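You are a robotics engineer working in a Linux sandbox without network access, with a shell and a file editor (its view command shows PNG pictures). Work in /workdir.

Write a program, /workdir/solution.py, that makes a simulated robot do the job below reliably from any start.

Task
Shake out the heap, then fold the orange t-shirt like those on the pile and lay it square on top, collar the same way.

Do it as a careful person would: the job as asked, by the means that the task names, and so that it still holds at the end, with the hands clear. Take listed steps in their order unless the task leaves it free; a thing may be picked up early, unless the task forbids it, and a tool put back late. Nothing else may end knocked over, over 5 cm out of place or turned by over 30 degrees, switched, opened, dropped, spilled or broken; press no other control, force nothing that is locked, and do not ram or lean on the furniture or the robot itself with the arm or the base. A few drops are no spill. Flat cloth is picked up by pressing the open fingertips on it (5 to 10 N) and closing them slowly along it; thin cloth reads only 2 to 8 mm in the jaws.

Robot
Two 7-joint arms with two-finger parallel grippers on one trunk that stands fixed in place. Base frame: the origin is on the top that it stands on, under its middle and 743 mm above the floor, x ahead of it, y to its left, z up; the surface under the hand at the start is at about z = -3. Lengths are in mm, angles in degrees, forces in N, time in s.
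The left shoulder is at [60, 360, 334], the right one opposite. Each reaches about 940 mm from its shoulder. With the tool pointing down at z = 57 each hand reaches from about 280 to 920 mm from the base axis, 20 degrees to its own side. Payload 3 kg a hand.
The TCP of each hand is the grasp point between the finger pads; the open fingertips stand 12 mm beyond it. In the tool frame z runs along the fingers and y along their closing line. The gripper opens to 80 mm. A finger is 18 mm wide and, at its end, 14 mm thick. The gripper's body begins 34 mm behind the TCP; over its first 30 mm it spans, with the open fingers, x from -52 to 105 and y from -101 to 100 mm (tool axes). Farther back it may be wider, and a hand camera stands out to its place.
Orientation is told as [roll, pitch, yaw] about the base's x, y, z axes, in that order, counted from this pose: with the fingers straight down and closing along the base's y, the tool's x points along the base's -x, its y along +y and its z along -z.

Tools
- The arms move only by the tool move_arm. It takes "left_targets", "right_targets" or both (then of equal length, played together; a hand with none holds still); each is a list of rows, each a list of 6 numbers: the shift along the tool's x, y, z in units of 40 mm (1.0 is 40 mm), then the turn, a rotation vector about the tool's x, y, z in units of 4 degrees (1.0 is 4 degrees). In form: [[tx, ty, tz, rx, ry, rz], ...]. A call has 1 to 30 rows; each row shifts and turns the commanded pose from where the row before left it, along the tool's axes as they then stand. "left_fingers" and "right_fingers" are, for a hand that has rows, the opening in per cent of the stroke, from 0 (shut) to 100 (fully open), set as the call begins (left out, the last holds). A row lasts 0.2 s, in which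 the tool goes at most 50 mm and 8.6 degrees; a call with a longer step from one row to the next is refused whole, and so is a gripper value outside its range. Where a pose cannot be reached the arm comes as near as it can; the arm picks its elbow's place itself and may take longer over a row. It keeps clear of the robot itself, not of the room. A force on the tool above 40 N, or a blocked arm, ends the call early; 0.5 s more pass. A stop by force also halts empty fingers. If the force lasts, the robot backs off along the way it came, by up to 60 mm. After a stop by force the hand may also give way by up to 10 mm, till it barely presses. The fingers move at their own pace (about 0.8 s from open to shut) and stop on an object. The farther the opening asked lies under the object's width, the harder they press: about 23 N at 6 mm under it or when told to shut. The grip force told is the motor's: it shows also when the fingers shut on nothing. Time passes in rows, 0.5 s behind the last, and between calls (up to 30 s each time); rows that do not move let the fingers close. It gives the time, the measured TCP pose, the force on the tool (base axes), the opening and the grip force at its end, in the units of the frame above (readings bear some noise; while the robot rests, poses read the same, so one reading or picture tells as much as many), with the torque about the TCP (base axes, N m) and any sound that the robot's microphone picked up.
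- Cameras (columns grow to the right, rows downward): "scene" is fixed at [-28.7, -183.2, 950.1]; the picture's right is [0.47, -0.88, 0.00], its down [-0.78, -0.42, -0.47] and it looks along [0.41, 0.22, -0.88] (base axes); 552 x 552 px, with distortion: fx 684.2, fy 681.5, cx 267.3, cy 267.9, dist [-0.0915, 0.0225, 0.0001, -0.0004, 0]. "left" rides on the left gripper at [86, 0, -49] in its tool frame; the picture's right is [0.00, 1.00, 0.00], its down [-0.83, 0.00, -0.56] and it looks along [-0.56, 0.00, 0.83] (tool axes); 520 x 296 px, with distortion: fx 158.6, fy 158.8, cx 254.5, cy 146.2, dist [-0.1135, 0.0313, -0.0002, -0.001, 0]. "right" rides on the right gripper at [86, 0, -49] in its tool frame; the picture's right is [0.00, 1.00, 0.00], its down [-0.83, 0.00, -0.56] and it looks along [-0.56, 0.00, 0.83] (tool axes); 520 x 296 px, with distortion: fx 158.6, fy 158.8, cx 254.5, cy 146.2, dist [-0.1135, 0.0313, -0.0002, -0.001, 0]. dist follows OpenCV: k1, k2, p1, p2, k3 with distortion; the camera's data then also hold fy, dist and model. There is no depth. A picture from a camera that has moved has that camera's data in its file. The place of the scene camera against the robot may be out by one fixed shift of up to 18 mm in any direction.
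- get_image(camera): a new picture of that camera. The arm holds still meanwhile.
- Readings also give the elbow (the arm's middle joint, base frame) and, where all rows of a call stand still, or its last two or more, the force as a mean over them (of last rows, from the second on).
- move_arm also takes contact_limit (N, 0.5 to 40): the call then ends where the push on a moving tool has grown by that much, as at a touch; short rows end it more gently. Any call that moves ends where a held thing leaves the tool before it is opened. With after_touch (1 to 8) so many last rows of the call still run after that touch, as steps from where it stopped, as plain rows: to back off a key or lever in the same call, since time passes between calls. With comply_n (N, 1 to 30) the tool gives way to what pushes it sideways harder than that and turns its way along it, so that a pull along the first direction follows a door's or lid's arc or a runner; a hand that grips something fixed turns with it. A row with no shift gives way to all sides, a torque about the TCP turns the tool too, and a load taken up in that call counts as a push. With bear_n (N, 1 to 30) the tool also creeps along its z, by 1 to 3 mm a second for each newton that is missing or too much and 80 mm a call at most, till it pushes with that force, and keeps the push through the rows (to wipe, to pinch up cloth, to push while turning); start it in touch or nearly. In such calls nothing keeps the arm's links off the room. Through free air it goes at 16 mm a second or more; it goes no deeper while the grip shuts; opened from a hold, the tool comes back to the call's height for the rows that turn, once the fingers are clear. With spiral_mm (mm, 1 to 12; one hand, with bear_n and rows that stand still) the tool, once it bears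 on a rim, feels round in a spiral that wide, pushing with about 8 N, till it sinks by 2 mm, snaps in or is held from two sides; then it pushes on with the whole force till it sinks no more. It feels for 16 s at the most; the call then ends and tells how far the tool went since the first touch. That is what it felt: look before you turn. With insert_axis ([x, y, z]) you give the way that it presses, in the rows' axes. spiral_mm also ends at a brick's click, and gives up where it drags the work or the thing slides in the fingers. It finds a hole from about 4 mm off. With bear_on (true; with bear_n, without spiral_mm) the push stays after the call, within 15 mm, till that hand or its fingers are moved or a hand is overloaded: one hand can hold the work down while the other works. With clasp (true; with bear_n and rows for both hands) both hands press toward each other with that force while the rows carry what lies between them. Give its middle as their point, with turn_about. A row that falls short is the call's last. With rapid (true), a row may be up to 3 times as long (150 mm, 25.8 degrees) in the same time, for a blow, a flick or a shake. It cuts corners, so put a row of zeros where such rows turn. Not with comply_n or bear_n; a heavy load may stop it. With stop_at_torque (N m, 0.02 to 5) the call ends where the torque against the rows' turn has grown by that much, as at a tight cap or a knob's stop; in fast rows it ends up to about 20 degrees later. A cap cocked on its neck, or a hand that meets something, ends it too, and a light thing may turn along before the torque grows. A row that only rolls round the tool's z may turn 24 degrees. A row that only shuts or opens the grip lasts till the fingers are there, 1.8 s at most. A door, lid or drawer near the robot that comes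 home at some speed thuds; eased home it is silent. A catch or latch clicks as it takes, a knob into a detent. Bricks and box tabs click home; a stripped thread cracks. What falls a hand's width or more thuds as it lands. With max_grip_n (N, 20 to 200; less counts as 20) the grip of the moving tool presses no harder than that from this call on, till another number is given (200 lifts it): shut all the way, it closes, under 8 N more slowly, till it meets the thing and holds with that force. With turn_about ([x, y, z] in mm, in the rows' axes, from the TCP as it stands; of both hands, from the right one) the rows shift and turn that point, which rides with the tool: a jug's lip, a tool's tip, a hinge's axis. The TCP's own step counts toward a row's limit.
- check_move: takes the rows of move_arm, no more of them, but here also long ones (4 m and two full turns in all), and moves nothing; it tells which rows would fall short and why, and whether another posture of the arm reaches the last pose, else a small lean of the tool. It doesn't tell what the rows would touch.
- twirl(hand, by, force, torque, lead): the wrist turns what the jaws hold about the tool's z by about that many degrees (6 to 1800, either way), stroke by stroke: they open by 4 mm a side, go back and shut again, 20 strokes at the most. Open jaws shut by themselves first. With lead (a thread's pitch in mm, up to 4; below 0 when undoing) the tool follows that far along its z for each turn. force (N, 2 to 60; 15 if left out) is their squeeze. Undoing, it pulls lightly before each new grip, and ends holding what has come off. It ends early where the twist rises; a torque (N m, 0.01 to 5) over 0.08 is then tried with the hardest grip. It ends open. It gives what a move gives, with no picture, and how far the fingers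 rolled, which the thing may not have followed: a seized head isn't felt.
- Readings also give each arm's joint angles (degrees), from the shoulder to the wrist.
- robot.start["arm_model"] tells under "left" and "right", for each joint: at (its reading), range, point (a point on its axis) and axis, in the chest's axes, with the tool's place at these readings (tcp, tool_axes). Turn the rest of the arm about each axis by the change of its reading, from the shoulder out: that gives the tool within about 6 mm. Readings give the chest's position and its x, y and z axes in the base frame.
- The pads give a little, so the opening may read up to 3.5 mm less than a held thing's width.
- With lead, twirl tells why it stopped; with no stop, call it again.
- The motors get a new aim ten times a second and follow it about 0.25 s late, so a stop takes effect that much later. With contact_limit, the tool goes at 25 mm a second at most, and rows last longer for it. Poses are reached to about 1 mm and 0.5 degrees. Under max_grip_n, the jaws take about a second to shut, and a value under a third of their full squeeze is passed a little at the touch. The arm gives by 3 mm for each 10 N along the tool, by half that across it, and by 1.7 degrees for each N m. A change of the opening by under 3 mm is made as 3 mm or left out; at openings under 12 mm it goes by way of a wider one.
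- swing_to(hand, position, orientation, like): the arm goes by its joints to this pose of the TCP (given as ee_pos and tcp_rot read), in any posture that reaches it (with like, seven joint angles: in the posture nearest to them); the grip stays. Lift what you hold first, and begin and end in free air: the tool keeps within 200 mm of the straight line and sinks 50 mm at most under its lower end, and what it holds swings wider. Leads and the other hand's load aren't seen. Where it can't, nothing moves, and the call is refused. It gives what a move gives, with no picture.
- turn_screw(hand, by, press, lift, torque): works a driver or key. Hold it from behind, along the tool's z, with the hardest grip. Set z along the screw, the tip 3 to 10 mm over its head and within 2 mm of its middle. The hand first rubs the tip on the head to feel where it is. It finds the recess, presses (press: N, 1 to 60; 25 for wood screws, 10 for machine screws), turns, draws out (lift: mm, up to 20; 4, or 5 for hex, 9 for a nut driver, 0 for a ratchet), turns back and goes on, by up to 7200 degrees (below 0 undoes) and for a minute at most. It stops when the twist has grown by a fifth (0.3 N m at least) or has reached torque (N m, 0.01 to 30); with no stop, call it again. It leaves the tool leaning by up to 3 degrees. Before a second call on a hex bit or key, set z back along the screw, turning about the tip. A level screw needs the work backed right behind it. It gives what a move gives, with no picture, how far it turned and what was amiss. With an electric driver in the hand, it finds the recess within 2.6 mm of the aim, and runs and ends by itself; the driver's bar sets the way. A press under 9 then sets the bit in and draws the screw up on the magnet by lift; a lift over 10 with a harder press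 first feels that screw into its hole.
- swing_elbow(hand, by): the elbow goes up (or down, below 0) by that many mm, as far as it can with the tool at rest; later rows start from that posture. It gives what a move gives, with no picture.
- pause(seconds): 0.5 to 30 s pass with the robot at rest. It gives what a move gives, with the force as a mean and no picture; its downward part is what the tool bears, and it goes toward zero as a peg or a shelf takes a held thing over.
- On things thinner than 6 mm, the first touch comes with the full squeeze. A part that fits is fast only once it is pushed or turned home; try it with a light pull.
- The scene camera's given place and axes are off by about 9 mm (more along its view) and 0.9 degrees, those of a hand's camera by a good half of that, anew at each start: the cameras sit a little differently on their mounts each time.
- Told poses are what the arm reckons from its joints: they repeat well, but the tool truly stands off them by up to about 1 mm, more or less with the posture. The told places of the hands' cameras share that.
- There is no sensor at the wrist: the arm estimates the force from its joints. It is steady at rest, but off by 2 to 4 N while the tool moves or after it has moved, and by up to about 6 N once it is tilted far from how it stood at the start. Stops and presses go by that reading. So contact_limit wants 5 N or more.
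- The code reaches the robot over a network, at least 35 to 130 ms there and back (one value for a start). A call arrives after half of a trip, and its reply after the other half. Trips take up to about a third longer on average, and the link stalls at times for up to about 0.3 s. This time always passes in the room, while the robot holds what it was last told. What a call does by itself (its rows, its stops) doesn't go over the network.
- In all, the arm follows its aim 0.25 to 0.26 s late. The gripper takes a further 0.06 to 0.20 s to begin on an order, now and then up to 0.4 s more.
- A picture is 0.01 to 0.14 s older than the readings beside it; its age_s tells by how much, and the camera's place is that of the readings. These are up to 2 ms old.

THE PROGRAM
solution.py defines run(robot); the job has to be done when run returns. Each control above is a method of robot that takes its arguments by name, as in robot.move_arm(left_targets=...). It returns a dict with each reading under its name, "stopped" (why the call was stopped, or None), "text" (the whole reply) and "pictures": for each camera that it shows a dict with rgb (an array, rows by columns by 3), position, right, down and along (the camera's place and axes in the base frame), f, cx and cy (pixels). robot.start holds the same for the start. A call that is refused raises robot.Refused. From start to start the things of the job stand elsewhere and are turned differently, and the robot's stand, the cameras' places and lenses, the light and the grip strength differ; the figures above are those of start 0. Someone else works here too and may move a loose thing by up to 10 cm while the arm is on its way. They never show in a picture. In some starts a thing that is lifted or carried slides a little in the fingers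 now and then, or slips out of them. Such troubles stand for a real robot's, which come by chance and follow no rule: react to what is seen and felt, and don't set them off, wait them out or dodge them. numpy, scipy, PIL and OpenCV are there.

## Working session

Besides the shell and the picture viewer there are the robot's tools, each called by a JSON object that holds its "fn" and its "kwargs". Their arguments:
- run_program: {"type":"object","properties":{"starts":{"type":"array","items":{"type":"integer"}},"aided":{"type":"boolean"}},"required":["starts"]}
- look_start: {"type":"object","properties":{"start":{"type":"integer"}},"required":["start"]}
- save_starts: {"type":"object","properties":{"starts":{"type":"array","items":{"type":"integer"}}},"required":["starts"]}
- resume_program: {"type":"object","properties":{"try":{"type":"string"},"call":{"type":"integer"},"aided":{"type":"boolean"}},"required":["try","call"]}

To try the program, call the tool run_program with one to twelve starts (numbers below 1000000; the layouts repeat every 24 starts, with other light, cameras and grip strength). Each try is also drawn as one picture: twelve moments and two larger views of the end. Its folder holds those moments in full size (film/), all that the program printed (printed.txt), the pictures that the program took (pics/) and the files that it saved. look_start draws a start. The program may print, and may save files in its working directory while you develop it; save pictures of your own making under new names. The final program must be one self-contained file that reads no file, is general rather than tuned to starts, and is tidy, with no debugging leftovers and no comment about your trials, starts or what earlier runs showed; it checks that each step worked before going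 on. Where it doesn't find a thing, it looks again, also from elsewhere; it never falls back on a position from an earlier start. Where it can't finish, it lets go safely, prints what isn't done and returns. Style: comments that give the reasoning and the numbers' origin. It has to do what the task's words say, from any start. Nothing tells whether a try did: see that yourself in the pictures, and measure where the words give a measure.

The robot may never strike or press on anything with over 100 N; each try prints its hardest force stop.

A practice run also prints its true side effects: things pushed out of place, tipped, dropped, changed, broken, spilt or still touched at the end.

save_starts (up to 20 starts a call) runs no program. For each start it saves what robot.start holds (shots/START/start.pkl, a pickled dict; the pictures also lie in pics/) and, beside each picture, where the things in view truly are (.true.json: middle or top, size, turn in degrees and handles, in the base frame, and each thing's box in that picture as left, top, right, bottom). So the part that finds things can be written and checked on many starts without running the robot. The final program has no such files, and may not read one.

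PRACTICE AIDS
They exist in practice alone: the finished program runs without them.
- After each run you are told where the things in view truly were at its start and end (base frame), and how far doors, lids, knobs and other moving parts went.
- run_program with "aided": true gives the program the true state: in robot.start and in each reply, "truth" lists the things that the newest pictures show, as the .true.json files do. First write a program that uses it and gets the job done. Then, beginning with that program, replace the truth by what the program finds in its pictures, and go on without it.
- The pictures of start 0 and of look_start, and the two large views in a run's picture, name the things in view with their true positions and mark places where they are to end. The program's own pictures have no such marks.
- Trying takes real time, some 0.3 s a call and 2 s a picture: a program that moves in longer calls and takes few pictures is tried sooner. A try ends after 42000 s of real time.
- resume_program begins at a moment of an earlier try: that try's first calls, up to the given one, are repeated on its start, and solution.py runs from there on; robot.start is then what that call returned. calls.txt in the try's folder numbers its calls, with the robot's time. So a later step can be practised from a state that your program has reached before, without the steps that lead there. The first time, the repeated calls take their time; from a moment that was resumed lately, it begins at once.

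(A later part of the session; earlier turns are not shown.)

```bash
cd /workdir && cat >> dev/hook.py <<'E'
def restore(job,f):
    d=pickle.load(open('/workdir/runs/'+f,'rb')); job.cameras={}
    for h,c in d['cams'].items(): job.cameras[h]=HandCamera.__new__(HandCamera); job.cameras[h].__dict__.update(c)
    job.table,job.pile,job.table_z=Frame(*d['table']),Frame(*d['pile']),d['z']; job.touches=[d['z']+13]; _TRUTH.update(d['truth'])
_S=[0]
def snap(job,cams,name):
    for c in cams:
        _S[0]+=1; im=job.robot.get_image(camera=c)['pictures'][c]['rgb']
        cv2.imwrite(f'snap{_S[0]:02d}_{name}_{c[0]}.png',np.ascontiguousarray(np.array(im,np.uint8)[...,::-1]))
E
python3 - <<'E'
import sys; sys.path.insert(0,'/workdir/dev')
from ed import *
between(A,'def swing(hand','# ------------','''def posture(hand, goal):
    """Rough joint angles for a pose with the elbow up and the wrist not wound round."""
    toward, side = float(bearing(hand, goal)), SIDE[hand]
    return [-side * toward, 10, 0, 120, 0, 50, side * float(goal[3] - toward)]


''')
between(A,'    def travel(self',None,'''    def swing(self, hand, goal):
        try:
            self.reading = self.robot.swing_to(hand=hand, position=goal[:3].tolist(), like=posture(hand, goal),
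                                               orientation=wrap(goal[:2:-1]).tolist())
        except self.robot.Refused as refusal:
            log('SWING', hand, goal, refusal)
            return False
        log('swing', hand, goal, self.reading['t'], self.reading[hand + '_joint angles'], self.reading['stopped'])
        return not self.reading["stopped"]

    def travel(self, goals):
        """Swing empty hands to these poses, which also brings the elbows back up."""
        due = {hand: unwound(hand, goal)[0] for hand, goal in goals.items()}
        for aside in (None, None, *HANDS, None):
            if aside in due:
                self.swing(aside, PARKED[aside])
            for hand in sorted(due, key=lambda hand: hand == aside):
                if norm(self.pose(hand) - due[hand]) < 5 or self.swing(hand, due[hand]):
                    del due[hand]
            if not due:
                return
        raise Trouble("the arms are in each other's way")


''')
sub(J,'''for hand in HANDS}, STROKE)
            self.arms.stay(HANDS)''','''for hand in HANDS})
            self.arms.stay(HANDS, STROKE)''')
sub(J,'''        self.arms.travel(goals, STROKE)
        self.arms.stay(HANDS)''','''        self.arms.travel(goals)
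        self.arms.stay(HANDS, STROKE)''')
sub(J,'raised(way[0], 90)','raised(way[0], 120)')
sub(J,'raised(way[-1] + step, 65)','raised(way[-1] + step, 110)')
E
cat > dev/e6.py <<'E'
def edge_point(cloth,start,direction):
    s=start+np.arange(0,400,1.)[:,None]*direction; d=cloth.grid.sample(cloth.depth,s); return s[np.argmax(d<0)]
def pinch2(job,ways,opening,thickness,ahead,name):
    arms=job.arms
    above=lambda height:{h:raised(w[0],job.table_z+FINGERTIP+height-w[0,2]) for h,w in ways.items()}
    arms.follow(above(thickness+4),GENTLE,opening); arms.touch(above(-14)); snap(job,ways,name+'0')
    arms.follow({h:arms.pose(h)+np.append(opening/2*ahead,[0,0,0,0]) for h in ways},30,0,max_grip_n=20)
    arms.stay(ways); snap(job,ways,name+'1'); job.check_grip(ways)
def fold2(job,edges,crease,angle,bite,tilt,low,slide,name):
    ahead=heading(angle); edges=edges[np.argsort(-edges@left_of(ahead))]; w=bite+8
    m=edges+bite*ahead; r=(crease-m)@ahead; s=np.array([0,0,.85,1.15,1.85,2])
    holds=hold(m+(s[:,None]*r-slide)[...,None]*ahead,job.table_z+12+low+0*s,angle,-tilt*np.array([0,0,.3,.6,1,1]))
    holds[0,:,:2]=edges+(bite-w/2)*ahead
    holds[...,2]+=0.8*(1-abs(s-1))[:,None]*r
    ways=job.get_ready([(margin(x),x) for x in manned(holds)])
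    pinch2(job,ways,w,8,ahead,name)
    job.arms.follow({h:x[1:] for h,x in ways.items()},CALM); snap(job,ways,name+'2')
    st=lambda d,z:np.append(d*ahead,[z,0,0,0])
    job.arms.follow({h:[x[-1]+st(10,tilt/5),x[-1]+st(35,tilt/5)] for h,x in ways.items()},(30,60),24); snap(job,ways,name+'3')
    job.arms.follow({h:x[-1]+st(35,110) for h,x in ways.items()},CALM)
def run(robot):
    job=Job(robot); restore(job,'011_start239/look04.pkl')
    try:
        cloth=job.look((400,0)); f=fit_lie(cloth).frame; slide=60; FW=210
        for s,bite,tilt,low in ((1,16,0,8),(-1,24,18,10)):
            e=np.array([edge_point(cloth,f.to_base((x,0)),s*f.y) for x in (14,350)])
            fold2(job,e,f.to_base((0,s*FW/2)),f.angle-90*s,bite,tilt,low,slide,'side')
            f=Frame(f.to_base((0,s*slide)),f.angle); slide=0
            cloth=job.look(f.to_base(SHIRT_MIDDLE))
        e=np.array([edge_point(cloth,edge_point(cloth,f.to_base((25,0)),s*f.y)-14*s*f.y,-f.x) for s in (1,-1)])
        fold2(job,e,f.to_base((220,0)),f.angle,20,0,18,0,'half')
        cloth=job.look(cloth.middle)
        t=_TRUTH['pile']; pile=Frame(t['centre'][:2],t['yaw']+90); top=t['foot_top_z'][1]
        edge=edge_point(cloth,cloth.middle,-f.x); bite,w,L=28,44,240
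        place=pile.to_base((-122+10,0)); ah=-pile.x; z0=job.table_z+12
        xy=np.array([edge+(bite-w/2)*f.x,edge+bite*f.x,edge+(L-30)*f.x,edge+(L-30)*f.x,place-(L+40)*ah,place-(L+20)*ah,place-15*ah,place])
        z=[z0+8,z0+25,z0+L,top+L+40,top+L+40,top+L-15,top+40,top+24]
        plans=[]
        for extra in (0,360):
            turn=(pile.angle+180-f.angle)%360-extra; an=f.angle+turn*np.array([0,0,0,0,1,1,1,1])
            plans+=[(margin_parked(x)-abs(turn)/20,x) for x in manned(hold(np.stack([xy,xy],1),z,an),1)]
        log([p[0] for p in plans]); ways=job.get_ready(plans)
        pinch2(job,ways,w,22,f.x,'carry')
        job.arms.follow({h:x[1:4] for h,x in ways.items()},CALM); snap(job,[*ways,'scene'],'hang')
        job.arms.follow({h:x[4:] for h,x in ways.items()},CALM); snap(job,ways,'laid')
        job.release(ways,ah,44); job.arms.travel({h:pose(pile.origin+(80,0),330,0,25) for h in ways}); snap(job,ways,'end')
    except Exception as e:
        log(traceback.format_exc()); print(repr(e))
E
python3 - <<'E'
import sys; sys.path.insert(0,'/workdir/dev')
from ed import *
sub('/workdir/dev/fake.py',"    def move_arm(s","""    def swing_to(s,hand,position,orientation,like):
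        r=s.r=dict(s.r); r[hand+'_ee_pos']=position; r[hand+'_tcp_rot']=orientation; return r
    def move_arm(s""")
sub('/workdir/dev/fake.py',"        k=s.k[camera];","""        import os
        if camera=='scene': return {'pictures':s.start['pictures']}
        if os.environ.get('LOOK'): return {'pictures':{camera:pickle.load(open('/workdir/runs/'+os.environ['LOOK'],'rb'))['views'][camera=='right'][0]}}
        k=s.k[camera];""")
E
bash dev/build.sh dev/hook.py dev/e6.py && LOOK=011_start239/look04.pkl python3 dev/fake.py 23; tail -5 /tmp/f_start23/log.txt | cut -c1-200
```

```text
23 1.5
[1s] t=59.0 pinch2>stay 1 None   l:[581.8, -9.6, -4.3, -98.4, 0.0, 0.0] F[0, 0, np.int64(7)] w4
[1s] t=62.6 <module>>run 15 None   l:[401.8, 17.0, 318.0, -98.4, 0.0, 0.0] F[0, 0, np.int64(0)] w4
[1s] t=68.0 <module>>run 24 None   l:[243.7, -431.0, 62.0, -52.0, -12.2, 0.0] F[0, 0, np.int64(0)] w4
[1s] t=70.2 run>release 8 44   l:[226.4, -444.5, 172.0, -52.0, -12.2, 0.0] F[0, 0, np.int64(0)] w44.0
[1s] swing left [ 412. -362.  330.    0.   25.    0.] 70.2 [21.1, -10.5, 6.0, 126.0, 1.2, 64.5, 26.5] None
```

{"fn": "resume_program", "kwargs": {"try": "011_start239", "call": 71, "aided": true}}

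```text
start 239: the program ran to its end; ended at 171 s after 17 calls; force stops 0; side effects: small tee is still touched; picture: runs/012_start239/film.png
truly, at the start (base frame, mm): orange t-shirt middle [167.0, 23.0, 32.0], its own corners (two of the hem, then the upper outer ends) [[230.0, 4.0, -2.0], [160.0, -2.0, -2.0], [95.0, 93.0, 1.0], [170.0, 67.0, -2.0]], the middle of its top edge [174.0, 53.0, 65.0], 17% lying open; folded orange t-shirt middle [332.0, -362.0, 28.0], turned -52.0 degrees; folded orange t-shirt middle [349.0, -368.0, 7.0], turned -55.0 degrees
truly, at the end (base frame, mm): orange t-shirt middle [361.0, 25.0, 0.0], its own corners (two of the hem, then the upper outer ends) [[616.0, 154.0, -42.0], [567.0, -140.0, -2.0], [233.0, -163.0, -3.0], [291.0, 287.0, 9.0]], the middle of its top edge [162.0, 49.0, -2.0], 90% lying open; folded orange t-shirt middle [332.0, -362.0, 28.0], turned -52.0 degrees; folded orange t-shirt middle [349.0, -368.0, 7.0], turned -55.0 degrees
Trouble('the left hand holds no cloth')
```

```bash
cd /workdir; cut -c1-250 runs/012_start239/log.txt | head -20; cat > dev/snaps.py <<'E'
# snaps.py out cols zoom files : fingertip crops
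import sys,cv2,os; sys.path.insert(0,'/workdir/dev')
from tile import tile
z=float(sys.argv[3]); ims=[]
for f in sys.argv[4:]:
    im=cv2.imread(f)
    if im.shape[1]==520 and not any(k in f for k in('hang','end','wide')): im=im[130:270,160:350]
    ims.append(cv2.resize(im,(int(190*z),int(140*z)),interpolation=cv2.INTER_CUBIC))
tile(ims,int(sys.argv[2]),sys.argv[1],[os.path.basename(f)[4:-4] for f in sys.argv[4:]])
E
python3 dev/snaps.py view/a.jpg 4 2 runs/012_start239/snap*
```

```text
[957s] swing left [465. 140. 430.   0.  20.   0.] 147.7 [35.5, -6.5, -10.3, 109.3, 7.5, 95.0, 24.8] None
[961s] swing right [ 465. -140.  430.    0.   20.    0.] 152.2 [34.7, -6.2, -9.4, 109.0, 7.3, 95.3, 24.8] None
[962s] t=153.1 look>stay 1 80   l:[464.9, 140.1, 430.1, -0.2, 19.9, -0.3] F[1.3, 1.6, 0.7] w79.9 r:[465.2, -139.8, 429.8, 0.2, 20.0, -0.1] F[-3.4, 0.7, -1.5] w79.7
[963s] LOOK 1 ([[616.0, 154.0, -42.0], [567.0, -146.0, 0.0], [233.0, -163.0, 5.0], [291.0, 287.0, 9.0]], [162.0, 49.0, -2.0], 0.91, 24.0)
[966s] swing left [ 221.4 -191.8  137.7   -8.6    0.     0. ] 157.0 [77.8, 20.8, -4.1, 122.0, 2.7, 37.3, 63.3] None
[970s] swing right [ 567.5 -150.1  137.7  171.4    0.     0. ] 161.8 [9.7, 17.8, 12.5, 127.6, -6.2, 35.2, -144.8] None
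[976s] t=164.2 fold2>pinch2 8 24   l:[222.1, -191.1, 21.7, -8.8, -0.2, 0.2] F[1.2, -0.6, 0.6] w24.0 r:[567.5, -150.7, 22.5, 171.4, -0.1, 0.1] F[-1.0, 2.4, -0.6] w24.0
[1005s] t=166.7 pinch2>touch 17 None {'contact_limit': 6} stopped in row 9 (right hand): the force on the tool changed by as much as was asked; the  l:[221.7, -191.1, 13.4, -8.8, -0.2, 0.3] F[-0.9, 0.8, 0.7] w24.0 r:[568.4, -150.2, 13.1, 171.4, -0.2,
[1020s] t=168.0 pinch2>touch 12 None {'contact_limit': 6} stopped in row 3 (left hand): the force on the tool changed by as much as was asked; the c l:[222.0, -191.0, 12.9, -8.7, -0.1, 0.3] F[-0.8, -0.2, 4.5] w24.0
[1039s] t=169.6 fold2>pinch2 3 0 {'max_grip_n': 20}  l:[223.3, -179.4, 12.9, -8.8, -0.1, 0.1] F[-0.9, -0.7, 5.4] w0.0 r:[570.4, -138.8, 13.3, 171.4, -0.2, 0.1] F[-2.4, -0.2, 1.4] w1.7
[1051s] t=170.4 pinch2>stay 1 None   l:[223.2, -179.5, 12.9, -8.8, -0.1, 0.1] F[0.0, -0.5, 4.9] w0.0 r:[570.3, -138.9, 13.2, 171.4, -0.2, 0.1] F[-2.1, -0.1, 1.6] w1.7
[1056s] Traceback (most recent call last):
  File "solution.py", line 1134, in run
    fold2(job,e,f.to_base((0,s*FW/2)),f.angle-90*s,bite,tilt,low,slide,'side')
    ~~~~~^^^^^^^^^^^^^^^^^^^^^^^^^^^^^^^^^^^^^^^^^^^^^^^^^^^^^^^^^^^^^^^^^^^^^
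  File "solution.py", line 1123, in fold2
    pinch2(job,ways,w,8,ahead,name)
    ~~~~~~^^^^^^^^^^^^^^^^^^^^^^^^^
  File "solution.py", line 1115, in pinch2
    arms.stay(ways); snap(job,ways,name+'1'); job.check_grip(ways)
```

View /workdir/view/a.jpg

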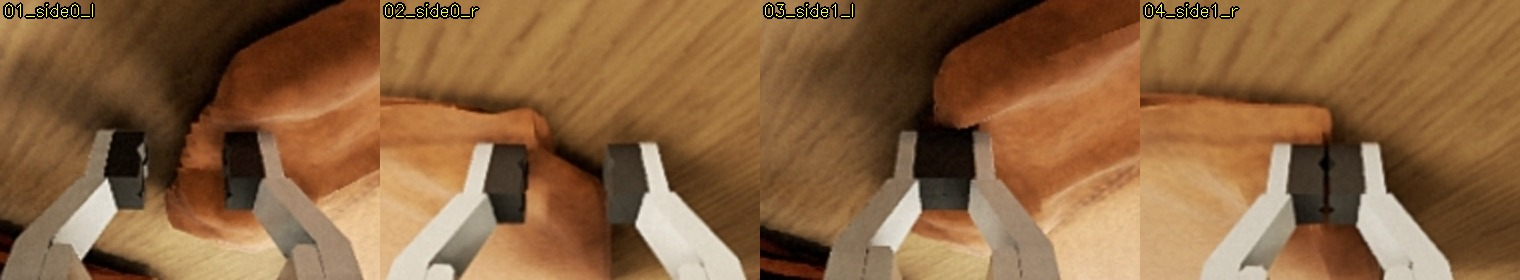

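```bash
cd /workdir && sed -i 's/w=bite+8/w=bite-3/; s/((1,16,0,8),(-1,24,18,10))/((1,26,0,8),(-1,32,18,10))/; s/f.angle,20,0,18,0/f.angle,30,0,18,0/; s/bite,w,L=28,44,240/bite,w,L=36,44,240/' dev/e6.py && bash dev/build.sh dev/hook.py dev/e6.py
```

```text
(no output)
```

{"fn": "resume_program", "kwargs": {"try": "011_start239", "call": 71, "aided": true}}

```text
start 239: the program ran to its end; ended at 270 s after 85 calls; force stops 0; side effects: none; picture: runs/013_start239/film.png
truly, at the start (base frame, mm): orange t-shirt middle [167.0, 23.0, 32.0], its own corners (two of the hem, then the upper outer ends) [[230.0, 4.0, -2.0], [160.0, -2.0, -2.0], [95.0, 93.0, 1.0], [170.0, 67.0, -2.0]], the middle of its top edge [174.0, 53.0, 65.0], 17% lying open; folded orange t-shirt middle [332.0, -362.0, 28.0], turned -52.0 degrees; folded orange t-shirt middle [349.0, -368.0, 7.0], turned -55.0 degrees
truly, at the end (base frame, mm): orange t-shirt middle [252.0, -23.0, 8.0], its own corners (two of the hem, then the upper outer ends) [[149.0, 37.0, 1.0], [179.0, -120.0, 20.0], [223.0, -83.0, 8.0], [226.0, -53.0, 15.0]], the middle of its top edge [127.0, 7.0, -2.0], 31% lying open; folded orange t-shirt middle [332.0, -362.0, 28.0], turned -52.0 degrees; folded orange t-shirt middle [349.0, -368.0, 7.0], turned -55.0 degrees
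AttributeError("'NoneType' object has no attribute 'items'")
```

```bash
cd /workdir; grep -v "t=\|swing" runs/013_start239/log.txt | cut -c1-200; python3 dev/snaps.py view/a.jpg 8 1.15 runs/013_start239/snap*; REACH=300 NOFIT=1 python3 dev/show.py view/b.jpg 4 400 runs/013_start239:1:
```

```text
[8s] LOOK 1 ([[616.0, 154.0, -42.0], [567.0, -146.0, 0.0], [233.0, -163.0, 5.0], [291.0, 287.0, 9.0]], [162.0, 49.0, -2.0], 0.91, 24.0)
[186s] LOOK 2 ([[631.0, 133.0, -5.0], [570.0, -171.0, 2.0], [236.0, -60.0, 9.0], [276.0, 251.0, 8.0]], [141.0, 10.0, -2.0], 0.81, 30.0)
[400s] LOOK 3 ([[608.0, -36.0, 13.0], [566.0, -179.0, 2.0], [236.0, -87.0, 9.0], [243.0, -60.0, 16.0]], [141.0, 9.0, -2.0], 0.57, 28.0)
[643s] LOOK 4 ([[149.0, 37.0, 1.0], [179.0, -120.0, 20.0], [223.0, -83.0, 8.0], [226.0, -53.0, 15.0]], [127.0, 7.0, -2.0], 0.31, 39.0)
[643s] [np.float64(-74.98544670251808), np.float64(-494.78732646956325), np.float64(-56.85040718176138), np.float64(-14.05835963490348), np.float64(-1332.3685796459383), np.float64(-47.83701755119158)
[648s] CHECK left hand would fall short: row 9 (row 9: the arm would meet the other arm; short by 56.0 mm and 0.0 degrees; no clear posture reaches the last pose from here; it does with the tool turne
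[654s] CHECK right hand would fall short: row 5, 6, 7, 8, 9 (row 5: joint 2, 7 at its end (1 is at the shoulder); short by 110.0 mm and 14.0 degrees; another posture of the arm reaches the last pose) 
[659s] CHECK right hand would fall short: row 7, 8, 9 (row 7: joint 4 at its end (1 is at the shoulder); short by 23.0 mm and 1.0 degrees; another posture of the arm reaches the last pose) {'right': [
[659s] Traceback (most recent call last):
  File "solution.py", line 1150, in run
    pinch2(job,ways,w,22,f.x,'carry')
    ~~~~~~^^^^^^^^^^^^^^^^^^^^^^^^^^^
  File "solution.py", line 1113, in pinch2
    arms.follow(above(thickness+4),GENTLE,opening); arms.touch(above(-14)); snap(job,ways,name+'0')
                ~~~~~^^^^^^^^^^^^^
  File "solution.py", line 1112, in <lambda>
    above=lambda height:{h:raised(w[0],job.table_z+FINGERTIP+height-w[0,2]) for h,w in ways.items()}
                                                                                       ^^^^^^^^^^
AttributeError: 'NoneType' object has no attribute 'items'
```

View /workdir/view/a.jpg

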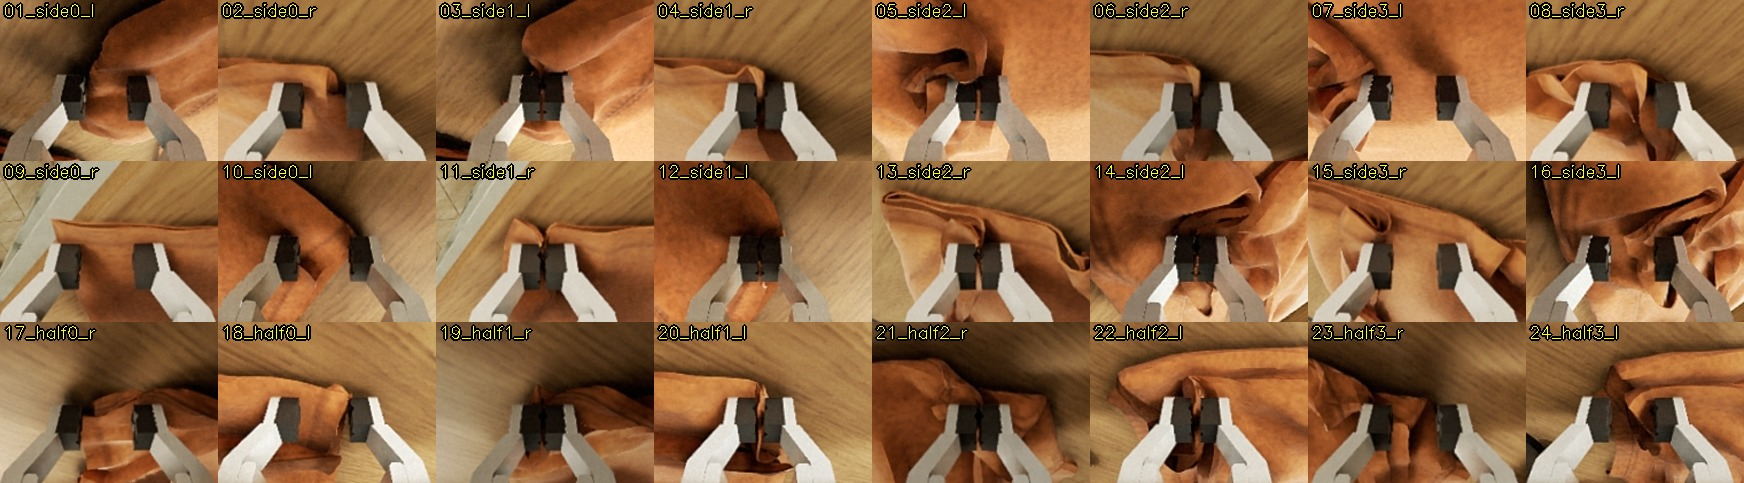

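View /workdir/view/b.jpg

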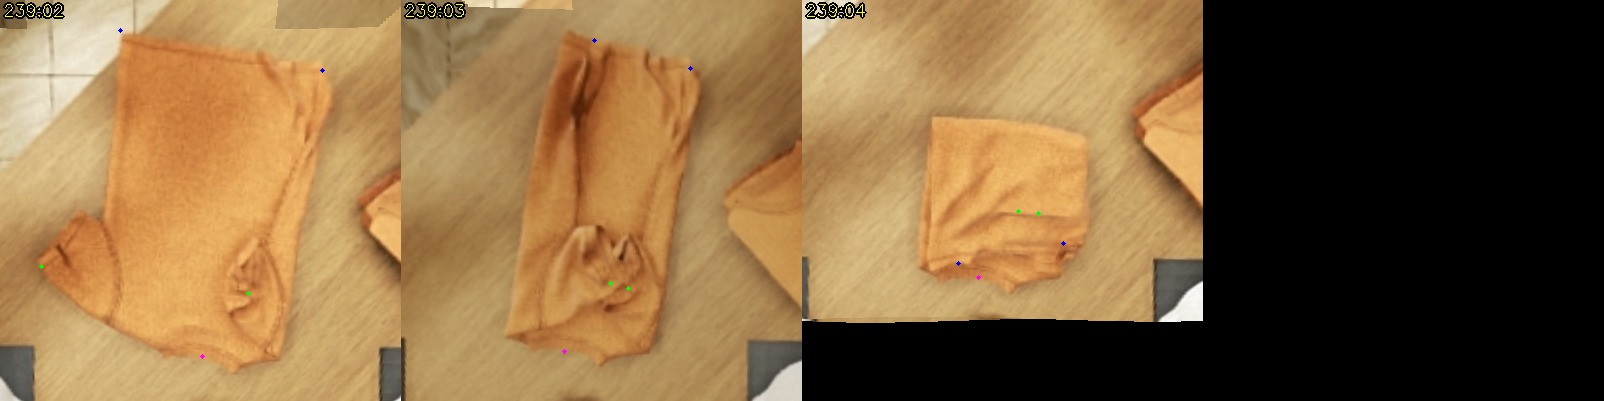

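```bash
cd /workdir && cat > dev/pw.py <<'E'
import re,glob,sys,numpy as np,collections
T=collections.defaultdict(list)
for f in sorted(glob.glob(f'runs/{sys.argv[1]}*/log.txt')):
    v=int(f.split('start')[1][:-8])//24
    for l in open(f):
        m=re.search(r'>pinch2? \d+ ([1-9]\d+) ',l)
        if m: o=int(m[1])
        if re.search('pinch2?>stay',l):
            for _,p,F,w in re.findall(r'([lr]):(\[.*?\]) F(\[.*?\]) w(\S+)',l): T[o,v%2].append('%s(%d)'%(w,round(eval(F)[2])))
for k in sorted(T): print(k,*sorted(T[k]))
E
python3 dev/pw.py 011; python3 dev/pw.py 013; grep swing runs/013_start239/log.txt | sed -n '5,12p' | cut -c1-150
```

```text
(26, 1) 2.4(0) 2.4(6) 2.6(2) 2.9(3) 3.4(3) 4.3(2)
(40, 0) 2.3(0) 2.5(2) 3.1(3) 3.5(1) 3.5(2) 3.5(2) 3.5(3) 3.5(4) 3.7(2) 4.3(2)
(40, 1) 2.4(3) 2.4(9) 3.0(4) 3.3(3) 3.3(9) 3.4(3) 3.4(4) 3.6(2) 3.6(3) 3.6(7) 3.8(4) 3.9(4) 3.9(4) 4.0(3) 4.1(4) 4.8(5) 5.1(3) 5.4(7)
(44, 0) 3.5(1) 3.5(2) 3.5(4) 4.3(3)
(50, 0) 3.0(0) 3.0(0) 3.1(-1) 3.1(0) 3.1(1) 3.2(0) 3.2(0) 3.2(2) 3.5(0) 3.5(4) 3.6(0) 3.7(-1) 3.7(0) 3.8(3) 3.9(0) 3.9(2) 4.0(1) 4.0(2) 4.0(2) 4.3(2) 4.5(0) 4.7(0) 5.5(3) 6.2(3)
(50, 1) 2.3(3) 3.4(4) 3.6(2) 3.6(4) 3.8(2) 3.9(7) 4.0(3) 4.0(5) 4.2(0) 4.2(4) 4.4(4) 4.5(4) 4.6(2) 4.6(2) 4.6(2) 4.7(2) 4.8(5) 4.9(2) 4.9(3) 5.8(4)
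(60, 0) 3.6(-1) 3.7(-1) 3.7(1) 3.8(1) 3.9(2) 4.5(3) 4.5(3) 4.7(2) 4.9(2) 5.3(1) 6.0(2) 6.2(1) 6.2(2) 6.2(4) 6.5(2) 6.5(3) 6.6(2) 6.7(3) 8.2(2)
(60, 1) 3.6(1) 3.8(2) 4.3(2) 4.5(6) 4.6(4) 4.9(2) 5.1(4) 5.5(4) 5.7(6) 6.3(7) 6.6(2) 6.8(4) 6.9(2) 8.4(2) 8.8(4)
(23, 1) 1.9(2) 4.3(0)
(27, 1) 1.9(2) 4.6(3)
(29, 1) 1.9(1) 2.9(-1)
[179s] swing left [425.1  96.4 430.    0.   20.    0. ] 179.2 [49.1, -9.3, -16.8, 112.3, 8.2, 93.6, 32.1] None
[183s] swing right [ 425.1 -183.6  430.     0.    20.     0. ] 183.9 [35.0, -16.0, -11.5, 119.1, 5.0, 94.9, 24.2] None
[188s] swing left [286.3 238.1 139.7  -8.6  20.9   0. ] 188.5 [-16.1, -23.0, 47.0, 166.9, 28.4, 53.8, -4.9] None
[191s] swing right [606.6 108.8 139.7 171.4   0.    0. ] 192.9 [36.6, 43.1, 5.2, 83.7, -4.4, 53.7, -128.6] None
[392s] swing left [425.1  96.4 430.    0.   20.    0. ] 214.7 [45.7, -9.2, -13.5, 112.4, 8.5, 93.5, 32.1] None
[397s] swing right [ 425.1 -183.6  430.     0.    20.     0. ] 219.8 [36.1, -16.3, -12.5, 119.3, 4.7, 94.6, 24.2] None
[403s] swing left [602.7   5.8 147.7 -98.6   0.    0. ] 224.9 [32.7, 30.0, 0.4, 104.9, -0.1, 45.2, -65.4] None
[405s] swing right [ 560.  -176.9  147.7   81.4    0.     0. ] 227.6 [6.4, 14.3, 13.4, 130.9, -5.5, 35.3, -57.6] None
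```

```bash
cd /workdir
python3 - <<'E'
import sys; sys.path.insert(0,'/workdir/dev')
from ed import *
between(A,'def arm_shape(hand','    balls = [(poses','''def elbow_and_wrist(hand, poses):
    """Where they stand with the elbow up."""
    along_tool, shoulder = tool_axes(poses)[..., 2], SHOULDER[hand]
    flange = poses[..., :3] - HAND_LENGTH * along_tool
    back = (shoulder - flange) * [1, 1, 0]
    wrist = flange + WRIST_OFFSET * unit(back - along_tool * (back * along_tool).sum(-1, keepdims=True))
    span, out = norm(wrist - shoulder)[..., None], unit(wrist - shoulder)
    foot = (span ** 2 + UPPER_ARM ** 2 - FOREARM ** 2) / (2 * span)
    rise = np.sqrt(np.maximum(UPPER_ARM ** 2 - foot ** 2, 0))
    return shoulder + foot * out + rise * unit(UP - out * out[..., 2:]), wrist


def arm_shape(hand, poses):
    """Balls that cover the arm, and how far it is from its joints' ends."""
    axes, shoulder = tool_axes(poses), SHOULDER[hand]
    elbow, wrist = elbow_and_wrist(hand, poses)
''')
sub(A,'drop * up,','drop * UP,'); sub(A,'WRIST_SPAN[1] - span[..., 0],','WRIST_SPAN[1] - norm(wrist - shoulder),')
sub(A,'STROKE = 80\n','STROKE = 80\nUP = np.array([0, 0, 1.0])\n')
between(A,'def posture(hand','# ------------','''def posture(hand, goal):
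    """The joint angles for a pose with the elbow up and the wrist not wound round."""
    toward, side = bearing(hand, goal), SIDE[hand]
    elbow, wrist = elbow_and_wrist(hand, goal)
    upper, fore, tool = (np.degrees(np.arctan2(link[:2] @ heading(toward), link[2]))
                         for link in (elbow - SHOULDER[hand], wrist - elbow, -tool_axes(goal)[:, 2]))
    upper, fore = upper - 14.6, fore % 360 + 12.1       # the elbow joint lies off both links' axes
    return np.array([-side * toward, upper, 0, fore - upper, 0, 180 + tool - fore, side * (goal[3] - toward)]).tolist()


''')
E
python3 - <<'E'
import sys; sys.path.insert(0,'/workdir/dev')
from ed import *
F='/workdir/dev/e6.py'
between(F,'def fold2(',None,'''def fold2(job,edges,crease,angle,bite,w,low,slide,name):
    ahead=heading(angle); edges=edges[np.argsort(-edges@left_of(ahead))]
    r=(crease-edges)@ahead-bite/4; s=np.array([0,0,.85,1.15,1.85,2])
    holds=hold(edges+(np.maximum(s[:,None]*r,bite)-slide)[...,None]*ahead,job.table_z+12+low+0*s,angle,np.array([5,5,0,-5,-15,-15]))
    holds[0,:,:2]=edges+(bite-w/2)*ahead
    holds[...,2]+=0.8*(1-abs(s-1))[:,None]*(r-bite/2)
    ways=job.get_ready([(margin(x),x) for x in manned(holds)])
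    pinch2(job,ways,w,8,ahead*.5,name)
    job.arms.follow({h:x[1:] for h,x in ways.items()},CALM); snap(job,ways,name+'2')
    st=lambda d,z:np.append(d*ahead,[z,0,0,0])
    job.arms.follow({h:[x[-1]+st(12,3),x[-1]+st(25,6),x[-1]+st(25,110)] for h,x in ways.items()},(30,60,CALM),24)
def carry(job,edge,inward,flip,bite,w,L,tilt,name):
    z0=job.table_z+12; top=job.table_z; plans=[]; a0=angle_of(inward)+(0 if flip else 180)
    for turn in (-40,0,40):
        ah=heading(a0+turn); place=np.array([370,0])+110*ah
        xy=np.array([edge+(bite-w/2)*inward,edge+bite*inward,edge+(L-30)*inward,edge+(L-30)*inward,place-(L+40)*ah,place-(L+20)*ah,place-15*ah,place])
        z=[z0+8,z0+25,z0+L,top+L+60,top+L+60,top+L-15,top+40,top+24]
        an=a0+turn*np.array([0,0,0,0,1,1,1,1])
        plans+=[(margin_parked(x)-abs(turn)/20,x) for x in manned(hold(np.stack([xy,xy],1),z,an,[tilt,tilt,0,0,0,0,-15,-15]),1)]
    ways=job.get_ready(plans)
    pinch2(job,ways,w,22,inward*.5,name)
    job.arms.follow({h:x[1:5] for h,x in ways.items()},CALM); snap(job,[*HANDS,'scene'],name+'hang')
    job.arms.follow({h:x[5:] for h,x in ways.items()},CALM); snap(job,ways,name+'laid')
    x=next(iter(ways.values())); ah=unit(x[-1,:2]-x[-2,:2])
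    job.release(ways,ah,44); return job.look((370,0)),ah
def run(robot):
    job=Job(robot); restore(job,'011_start239/look04.pkl')
    try:
        cloth=job.look((400,0)); f=fit_lie(cloth).frame; slide=60; FW=210
        for s,x,low in ((1,335,12),(-1,325,14)):
            e=np.array([edge_point(cloth,f.to_base((x,0)),s*f.y) for x in (20,x)])
            fold2(job,e,f.to_base((0,s*FW/2)),f.angle-90*s,24,34,low,slide,'side')
            f=Frame(f.to_base((0,s*(slide-15)*(slide>0))),f.angle); slide=0
            cloth=job.look(f.to_base(SHIRT_MIDDLE))
        e=np.array([edge_point(cloth,edge_point(cloth,f.to_base((25,0)),s*f.y)-14*s*f.y,-f.x) for s in (1,-1)])
        fold2(job,e,f.to_base((208,0)),f.angle,30,40,24,0,'half')
        cloth=job.look(cloth.middle)
        cloth,ah=carry(job,edge_point(cloth,cloth.middle,-f.x),f.x,True,30,42,240,6,'fold')
        cloth,ah=carry(job,edge_point(cloth,cloth.middle,-ah),ah,False,45,55,225,6,'open')
    except Exception as e:
        log(traceback.format_exc()); print(repr(e))
''')
sub(F,"snap(job,ways,name+'0')","pass")
E
bash dev/build.sh dev/hook.py dev/e6.py && LOOK=011_start239/look04.pkl python3 dev/fake.py 23; python3 - <<'E'
import sys; sys.path.insert(0,'/workdir/dev')
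from sol import *
print(np.round(posture('left',pose((557.2,-55.5),353.9,0))),np.round(posture('right',pose((465,-140),430,0,20))),np.round(posture('right',pose((606,108),140,171,0))))
E
```

```text
23 1.8
[40. 17.  0. 93.  0. 70. 40.] [ 29.  -6.   0. 109.   0.  95.  29.] [  41.   42.    0.   84.    0.   53. -130.]
```

{"fn": "resume_program", "kwargs": {"try": "011_start239", "call": 71, "aided": true}}

```text
start 239: the program ran to its end; ended at 308 s after 103 calls; force stops 0; side effects: none; picture: runs/014_start239/film.png
truly, at the start (base frame, mm): orange t-shirt middle [167.0, 23.0, 32.0], its own corners (two of the hem, then the upper outer ends) [[230.0, 4.0, -2.0], [160.0, -2.0, -2.0], [95.0, 93.0, 1.0], [170.0, 67.0, -2.0]], the middle of its top edge [174.0, 53.0, 65.0], 17% lying open; folded orange t-shirt middle [332.0, -362.0, 28.0], turned -52.0 degrees; folded orange t-shirt middle [349.0, -368.0, 7.0], turned -55.0 degrees
truly, at the end (base frame, mm): orange t-shirt middle [362.0, 6.0, 18.0], its own corners (two of the hem, then the upper outer ends) [[479.0, 14.0, 1.0], [387.0, -63.0, -2.0], [413.0, -71.0, 13.0], [335.0, 37.0, 19.0]], the middle of its top edge [406.0, -50.0, 26.0], 24% lying open
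```

```bash
cd /workdir && cat > dev/res.sh <<'E'
d=$(ls -d runs/$1*); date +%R; grep -v "t=\|swing" $d/log.txt | cut -c1-170 | tail -${2:-6}; python3 dev/pw.py $1; python3 dev/snaps.py /tmp/a.png 8 1.05 $d/snap*; REACH=${REACH:-280} NOFIT=1 python3 dev/show.py /tmp/b.png 5 318 $d:1:
python3 -c "
import cv2,numpy as np
a,b=cv2.imread('/tmp/a.png'),cv2.imread('/tmp/b.png');w=max(a.shape[1],b.shape[1])
cv2.imwrite('view/a.jpg',np.vstack([np.pad(x,((0,0),(0,w-x.shape[1]),(0,0))) for x in(a,b)]))"
E
bash dev/res.sh 014
```

```text
01:48
[9s] SWING left [ 236.  -192.2  141.7   -8.7    0.     5. ] it found no way there; nothing moved
[175s] LOOK 2 ([[636.0, 126.0, -6.0], [570.0, -144.0, 15.0], [255.0, -41.0, 11.0], [282.0, 251.0, 8.0]], [146.0, 9.0, -2.0], 0.79, 25.0)
[341s] LOOK 3 ([[606.0, -48.0, 13.0], [571.0, -144.0, 14.0], [249.0, -71.0, 9.0], [248.0, -43.0, 40.0]], [145.0, 7.0, -2.0], 0.54, 40.0)
[543s] LOOK 4 ([[170.0, 26.0, 6.0], [187.0, -93.0, 6.0], [235.0, -65.0, 8.0], [212.0, -40.0, 25.0]], [130.0, 2.0, -2.0], 0.3, 33.0)
[817s] LOOK 5 ([[445.0, 14.0, -2.0], [366.0, -55.0, -2.0], [398.0, -47.0, 2.0], [470.0, 92.0, -2.0]], [467.0, -32.0, -2.0], 0.29, 44.0)
[1047s] LOOK 6 ([[479.0, 14.0, 1.0], [387.0, -63.0, -2.0], [413.0, -71.0, 13.0], [335.0, 37.0, 19.0]], [406.0, -50.0, 26.0], 0.24, 64.0)
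(34, 1) 2.2(1) 2.4(4) 3.6(0) 3.6(1)
(40, 1) 3.1(2) 3.1(4)
(42, 1) 4.8(1)
(55, 1) 3.8(0)
```

View /workdir/view/a.jpg

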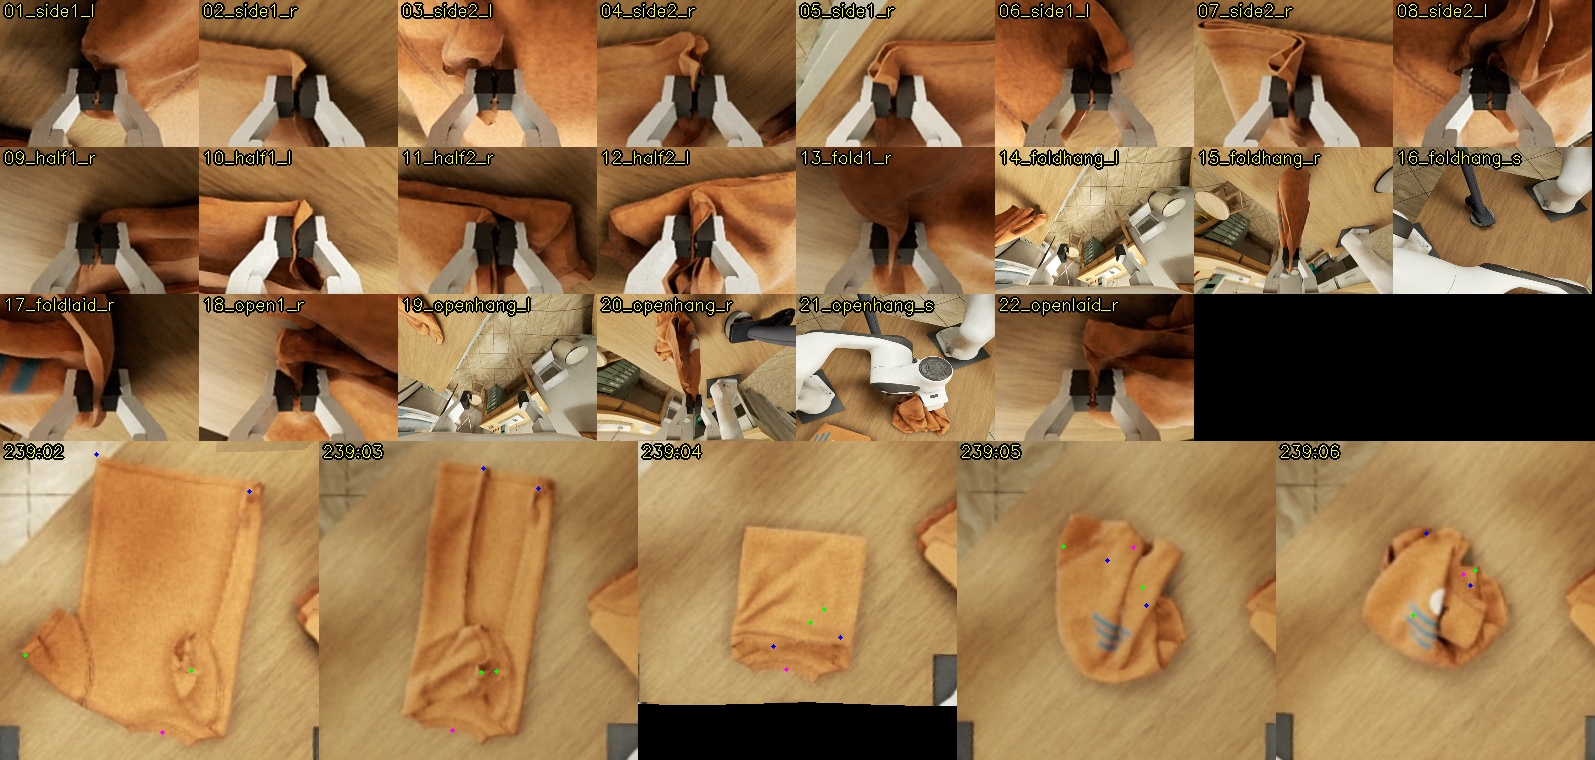

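```bash
cd /workdir
grep "LOOK 4" -B1 runs/014_start239/log.txt | head -1 | cut -c1-30; grep " 23[0-9]\.[0-9] s" runs/014_start239/calls.txt | tr '\n' ';'
python3 - <<'E'
s=open('/workdir/dev/e6.py').read(); s=s[:s.index('def fold2(')]
open('/workdir/dev/e7.py','w').write(s+'''def carry(job,edges,inward,flip,bite,w,L,name,along=False,drag=0):
    z0=job.table_z+12; top=job.table_z; plans=[]; a0=angle_of(inward)+(0 if flip else 180); tilt=(5 if flip else -5)*(not along)
    edges=np.array(edges); edge=edges.mean(0); span=norm(edges[0]-edges[-1])
    for turn in (-30,0,30) if not drag else (0,):
        ah=heading(a0+turn); place=np.array([370,0])+110*ah
        xy=np.array([edge+(bite-w/2*(not along))*inward,edge+bite*inward,edge+(L-10)*inward,edge+(L-10)*inward,place-(L+40)*ah,place-(L+20)*ah,place-15*ah,place])
        z=[z0+8,z0+25,z0+L,top+L+80,top+L+80,top+L-10,top+40,top+26]; t=np.array([tilt,tilt,0,0,0,0,-15,-15])*(not along)
        if drag: xy[1:]=xy[0]-np.linspace(0,drag,7)[:,None]*inward; z=[z0+12]*8; t=[tilt]*8
        an=a0+turn*np.array([0,0,0,0,1,1,1,1])
        plans+=[(margin_parked(x)-abs(turn)/20,x) for x in manned(hold(abreast(xy,an,span),z,an+90*along,t),len(edges))]
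    ways=job.get_ready(plans)
    pinch2(job,ways,w,22,inward*.5*(not along),name)
    job.arms.follow({h:x[1:5] for h,x in ways.items()},CALM)
    if not drag: snap(job,HANDS,name+'hang')
    job.arms.follow({h:x[5:] for h,x in ways.items()},CALM)
    x=next(iter(ways.values())); ah=unit(x[-1,:2]-x[-2,:2])
    if along:
        job.arms.touch({h:raised(x[-1],-20) for h,x in ways.items()}); job.arms.stay(ways,80)
        job.arms.follow({h:raised(x[-1],110) for h,x in ways.items()},CALM)
    else: job.release(ways,ah,36)
    return job.look((370,0))
def corners(cloth,out,back=35):
    e=edge_point(cloth,cloth.middle,out)-back*out; y=left_of(out)
    return [edge_point(cloth,edge_point(cloth,e,s*y)-16*s*y,out) for s in(1,-1)]
def run(robot):
    job=Job(robot); restore(job,'014_start239/look04.pkl'); v=int(os.getcwd().split('/')[-1][:3])-15 if 'runs' in os.getcwd() else int(os.environ['V'])
    try:
        job.views=[View(job.picture(h),job.cameras[h]) for h in HANDS]; cloth=find_cloth(job.views,job.table,job.table_z,job.pile); dump(job); x=heading(174)
        cloth=carry(job,corners(cloth,-x) if v else [edge_point(cloth,cloth.middle,-x)],x,False,28,38,0,'drag',drag=130)
        if v==0: carry(job,corners(cloth,-x),x,True,28,38,235,'fold2')
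        if v==1: carry(job,corners(cloth,x,50),-x,True,42,50,215,'open2')
        if v==2: carry(job,[edge_point(cloth,cloth.middle,x)],-x,True,58,62,205,'across')
        if v==3: carry(job,[edge_point(cloth,cloth.middle,x)],-x,True,48,80,205,'along',along=True)
    except Exception as e:
        log(traceback.format_exc()); print(repr(e))
''')
E
bash dev/build.sh dev/hook.py dev/e7.py && for v in 0 1 2 3; do V=$v LOOK=014_start239/look04.pkl python3 dev/fake.py 23; done
```

```text
[542s] t=245.1 look>stay 1 80 
121 230.2 s move_arm;122 231.1 s move_arm;123 231.2 s get_image;124 231.4 s get_image;125 236.0 s move_arm;126 236.2 s get_image;127 236.4 s get_image;128 238.8 s move_arm;23 0.8
23 0.8
23 0.8
23 0.8
```

```bash
cd /workdir; grep " 24[4-6]\.[0-9] s" runs/014_start239/calls.txt | tr '\n' ';'; ls -d runs/01[4-9]*; tail -5 solution.py
```

```text
131 245.1 s move_arm;132 245.2 s get_image;133 245.4 s get_image;runs/014_start239
        if v==1: carry(job,corners(cloth,x,50),-x,True,42,50,215,'open2')
        if v==2: carry(job,[edge_point(cloth,cloth.middle,x)],-x,True,58,62,205,'across')
        if v==3: carry(job,[edge_point(cloth,cloth.middle,x)],-x,True,48,80,205,'along',along=True)
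    except Exception as e:
        log(traceback.format_exc()); print(repr(e))
```

{"fn": "resume_program", "kwargs": {"try": "014_start239", "call": 133, "aided": true}}

```text
start 239: the program ran to its end; ended at 300 s after 33 calls; force stops 0; side effects: none; picture: runs/015_start239/film.png
truly, at the start (base frame, mm): orange t-shirt middle [167.0, 23.0, 32.0], its own corners (two of the hem, then the upper outer ends) [[230.0, 4.0, -2.0], [160.0, -2.0, -2.0], [95.0, 93.0, 1.0], [170.0, 67.0, -2.0]], the middle of its top edge [174.0, 53.0, 65.0], 17% lying open; folded orange t-shirt middle [332.0, -362.0, 28.0], turned -52.0 degrees; folded orange t-shirt middle [349.0, -368.0, 7.0], turned -55.0 degrees
truly, at the end (base frame, mm): orange t-shirt middle [368.0, 11.0, 8.0], its own corners (two of the hem, then the upper outer ends) [[493.0, 28.0, -1.0], [317.0, -127.0, -1.0], [371.0, -52.0, 10.0], [415.0, -48.0, -1.0]], the middle of its top edge [480.0, -68.0, -2.0], 35% lying open; folded orange t-shirt middle [332.0, -362.0, 28.0], turned -52.0 degrees; folded orange t-shirt middle [349.0, -368.0, 7.0], turned -55.0 degrees
Trouble('the left hand fell short of its aim')
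```

{"fn": "resume_program", "kwargs": {"try": "014_start239", "call": 133, "aided": true}}

```text
start 239: the program ran to its end; ended at 310 s after 40 calls; force stops 0; side effects: none; picture: runs/016_start239/film.png
truly, at the start (base frame, mm): orange t-shirt middle [167.0, 23.0, 32.0], its own corners (two of the hem, then the upper outer ends) [[230.0, 4.0, -2.0], [160.0, -2.0, -2.0], [95.0, 93.0, 1.0], [170.0, 67.0, -2.0]], the middle of its top edge [174.0, 53.0, 65.0], 17% lying open; folded orange t-shirt middle [332.0, -362.0, 28.0], turned -52.0 degrees; folded orange t-shirt middle [349.0, -368.0, 7.0], turned -55.0 degrees
truly, at the end (base frame, mm): orange t-shirt middle [388.0, -12.0, 11.0], its own corners (two of the hem, then the upper outer ends) [[389.0, 7.0, -2.0], [379.0, -148.0, -2.0], [405.0, -68.0, 12.0], [364.0, 116.0, -1.0]], the middle of its top edge [510.0, 5.0, -2.0], 30% lying open
```

{"fn": "resume_program", "kwargs": {"try": "014_start239", "call": 133, "aided": true}}

```text
start 239: the program ran to its end; ended at 305 s after 38 calls; force stops 0; side effects: none; picture: runs/017_start239/film.png
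truly, at the start (base frame, mm): orange t-shirt middle [167.0, 23.0, 32.0], its own corners (two of the hem, then the upper outer ends) [[230.0, 4.0, -2.0], [160.0, -2.0, -2.0], [95.0, 93.0, 1.0], [170.0, 67.0, -2.0]], the middle of its top edge [174.0, 53.0, 65.0], 17% lying open; folded orange t-shirt middle [332.0, -362.0, 28.0], turned -52.0 degrees; folded orange t-shirt middle [349.0, -368.0, 7.0], turned -55.0 degrees
truly, at the end (base frame, mm): orange t-shirt middle [358.0, -27.0, 17.0], its own corners (two of the hem, then the upper outer ends) [[383.0, 15.0, 7.0], [499.0, -140.0, 2.0], [329.0, -21.0, 14.0], [215.0, 27.0, 15.0]], the middle of its top edge [450.0, 52.0, 20.0], 27% lying open
```

{"fn": "resume_program", "kwargs": {"try": "014_start239", "call": 133, "aided": true}}

```text
start 239: the program ran to its end; ended at 312 s after 40 calls; force stops 0; side effects: none; picture: runs/018_start239/film.png
truly, at the start (base frame, mm): orange t-shirt middle [167.0, 23.0, 32.0], its own corners (two of the hem, then the upper outer ends) [[230.0, 4.0, -2.0], [160.0, -2.0, -2.0], [95.0, 93.0, 1.0], [170.0, 67.0, -2.0]], the middle of its top edge [174.0, 53.0, 65.0], 17% lying open; folded orange t-shirt middle [332.0, -362.0, 28.0], turned -52.0 degrees; folded orange t-shirt middle [349.0, -368.0, 7.0], turned -55.0 degrees
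truly, at the end (base frame, mm): orange t-shirt middle [423.0, 48.0, 17.0], its own corners (two of the hem, then the upper outer ends) [[421.0, 41.0, 44.0], [498.0, -23.0, 34.0], [481.0, 63.0, 5.0], [495.0, 82.0, 11.0]], the middle of its top edge [430.0, 15.0, 44.0], 18% lying open
```

```bash
cd /workdir; for r in 015 016 017 018; do python3 dev/pw.py $r | tr '\n' ' '; echo; done; REACH=220 NOFIT=1 python3 dev/show.py view/a.jpg 4 360 runs/015_start239:1: runs/016_start239:1: runs/017_start239:1: runs/018_start239:1:
```

```text
(38, 1) 4.1(5) 5.5(4) 6.0(3) 
(38, 1) 6.5(1) 8.4(9) (50, 1) 2.2(5) 4.8(4) 
(38, 1) 6.7(6) 7.0(2) (62, 1) 2.4(2) 
(38, 1) 6.5(0) 8.6(10) (80, 1) 4.1(1) 
```

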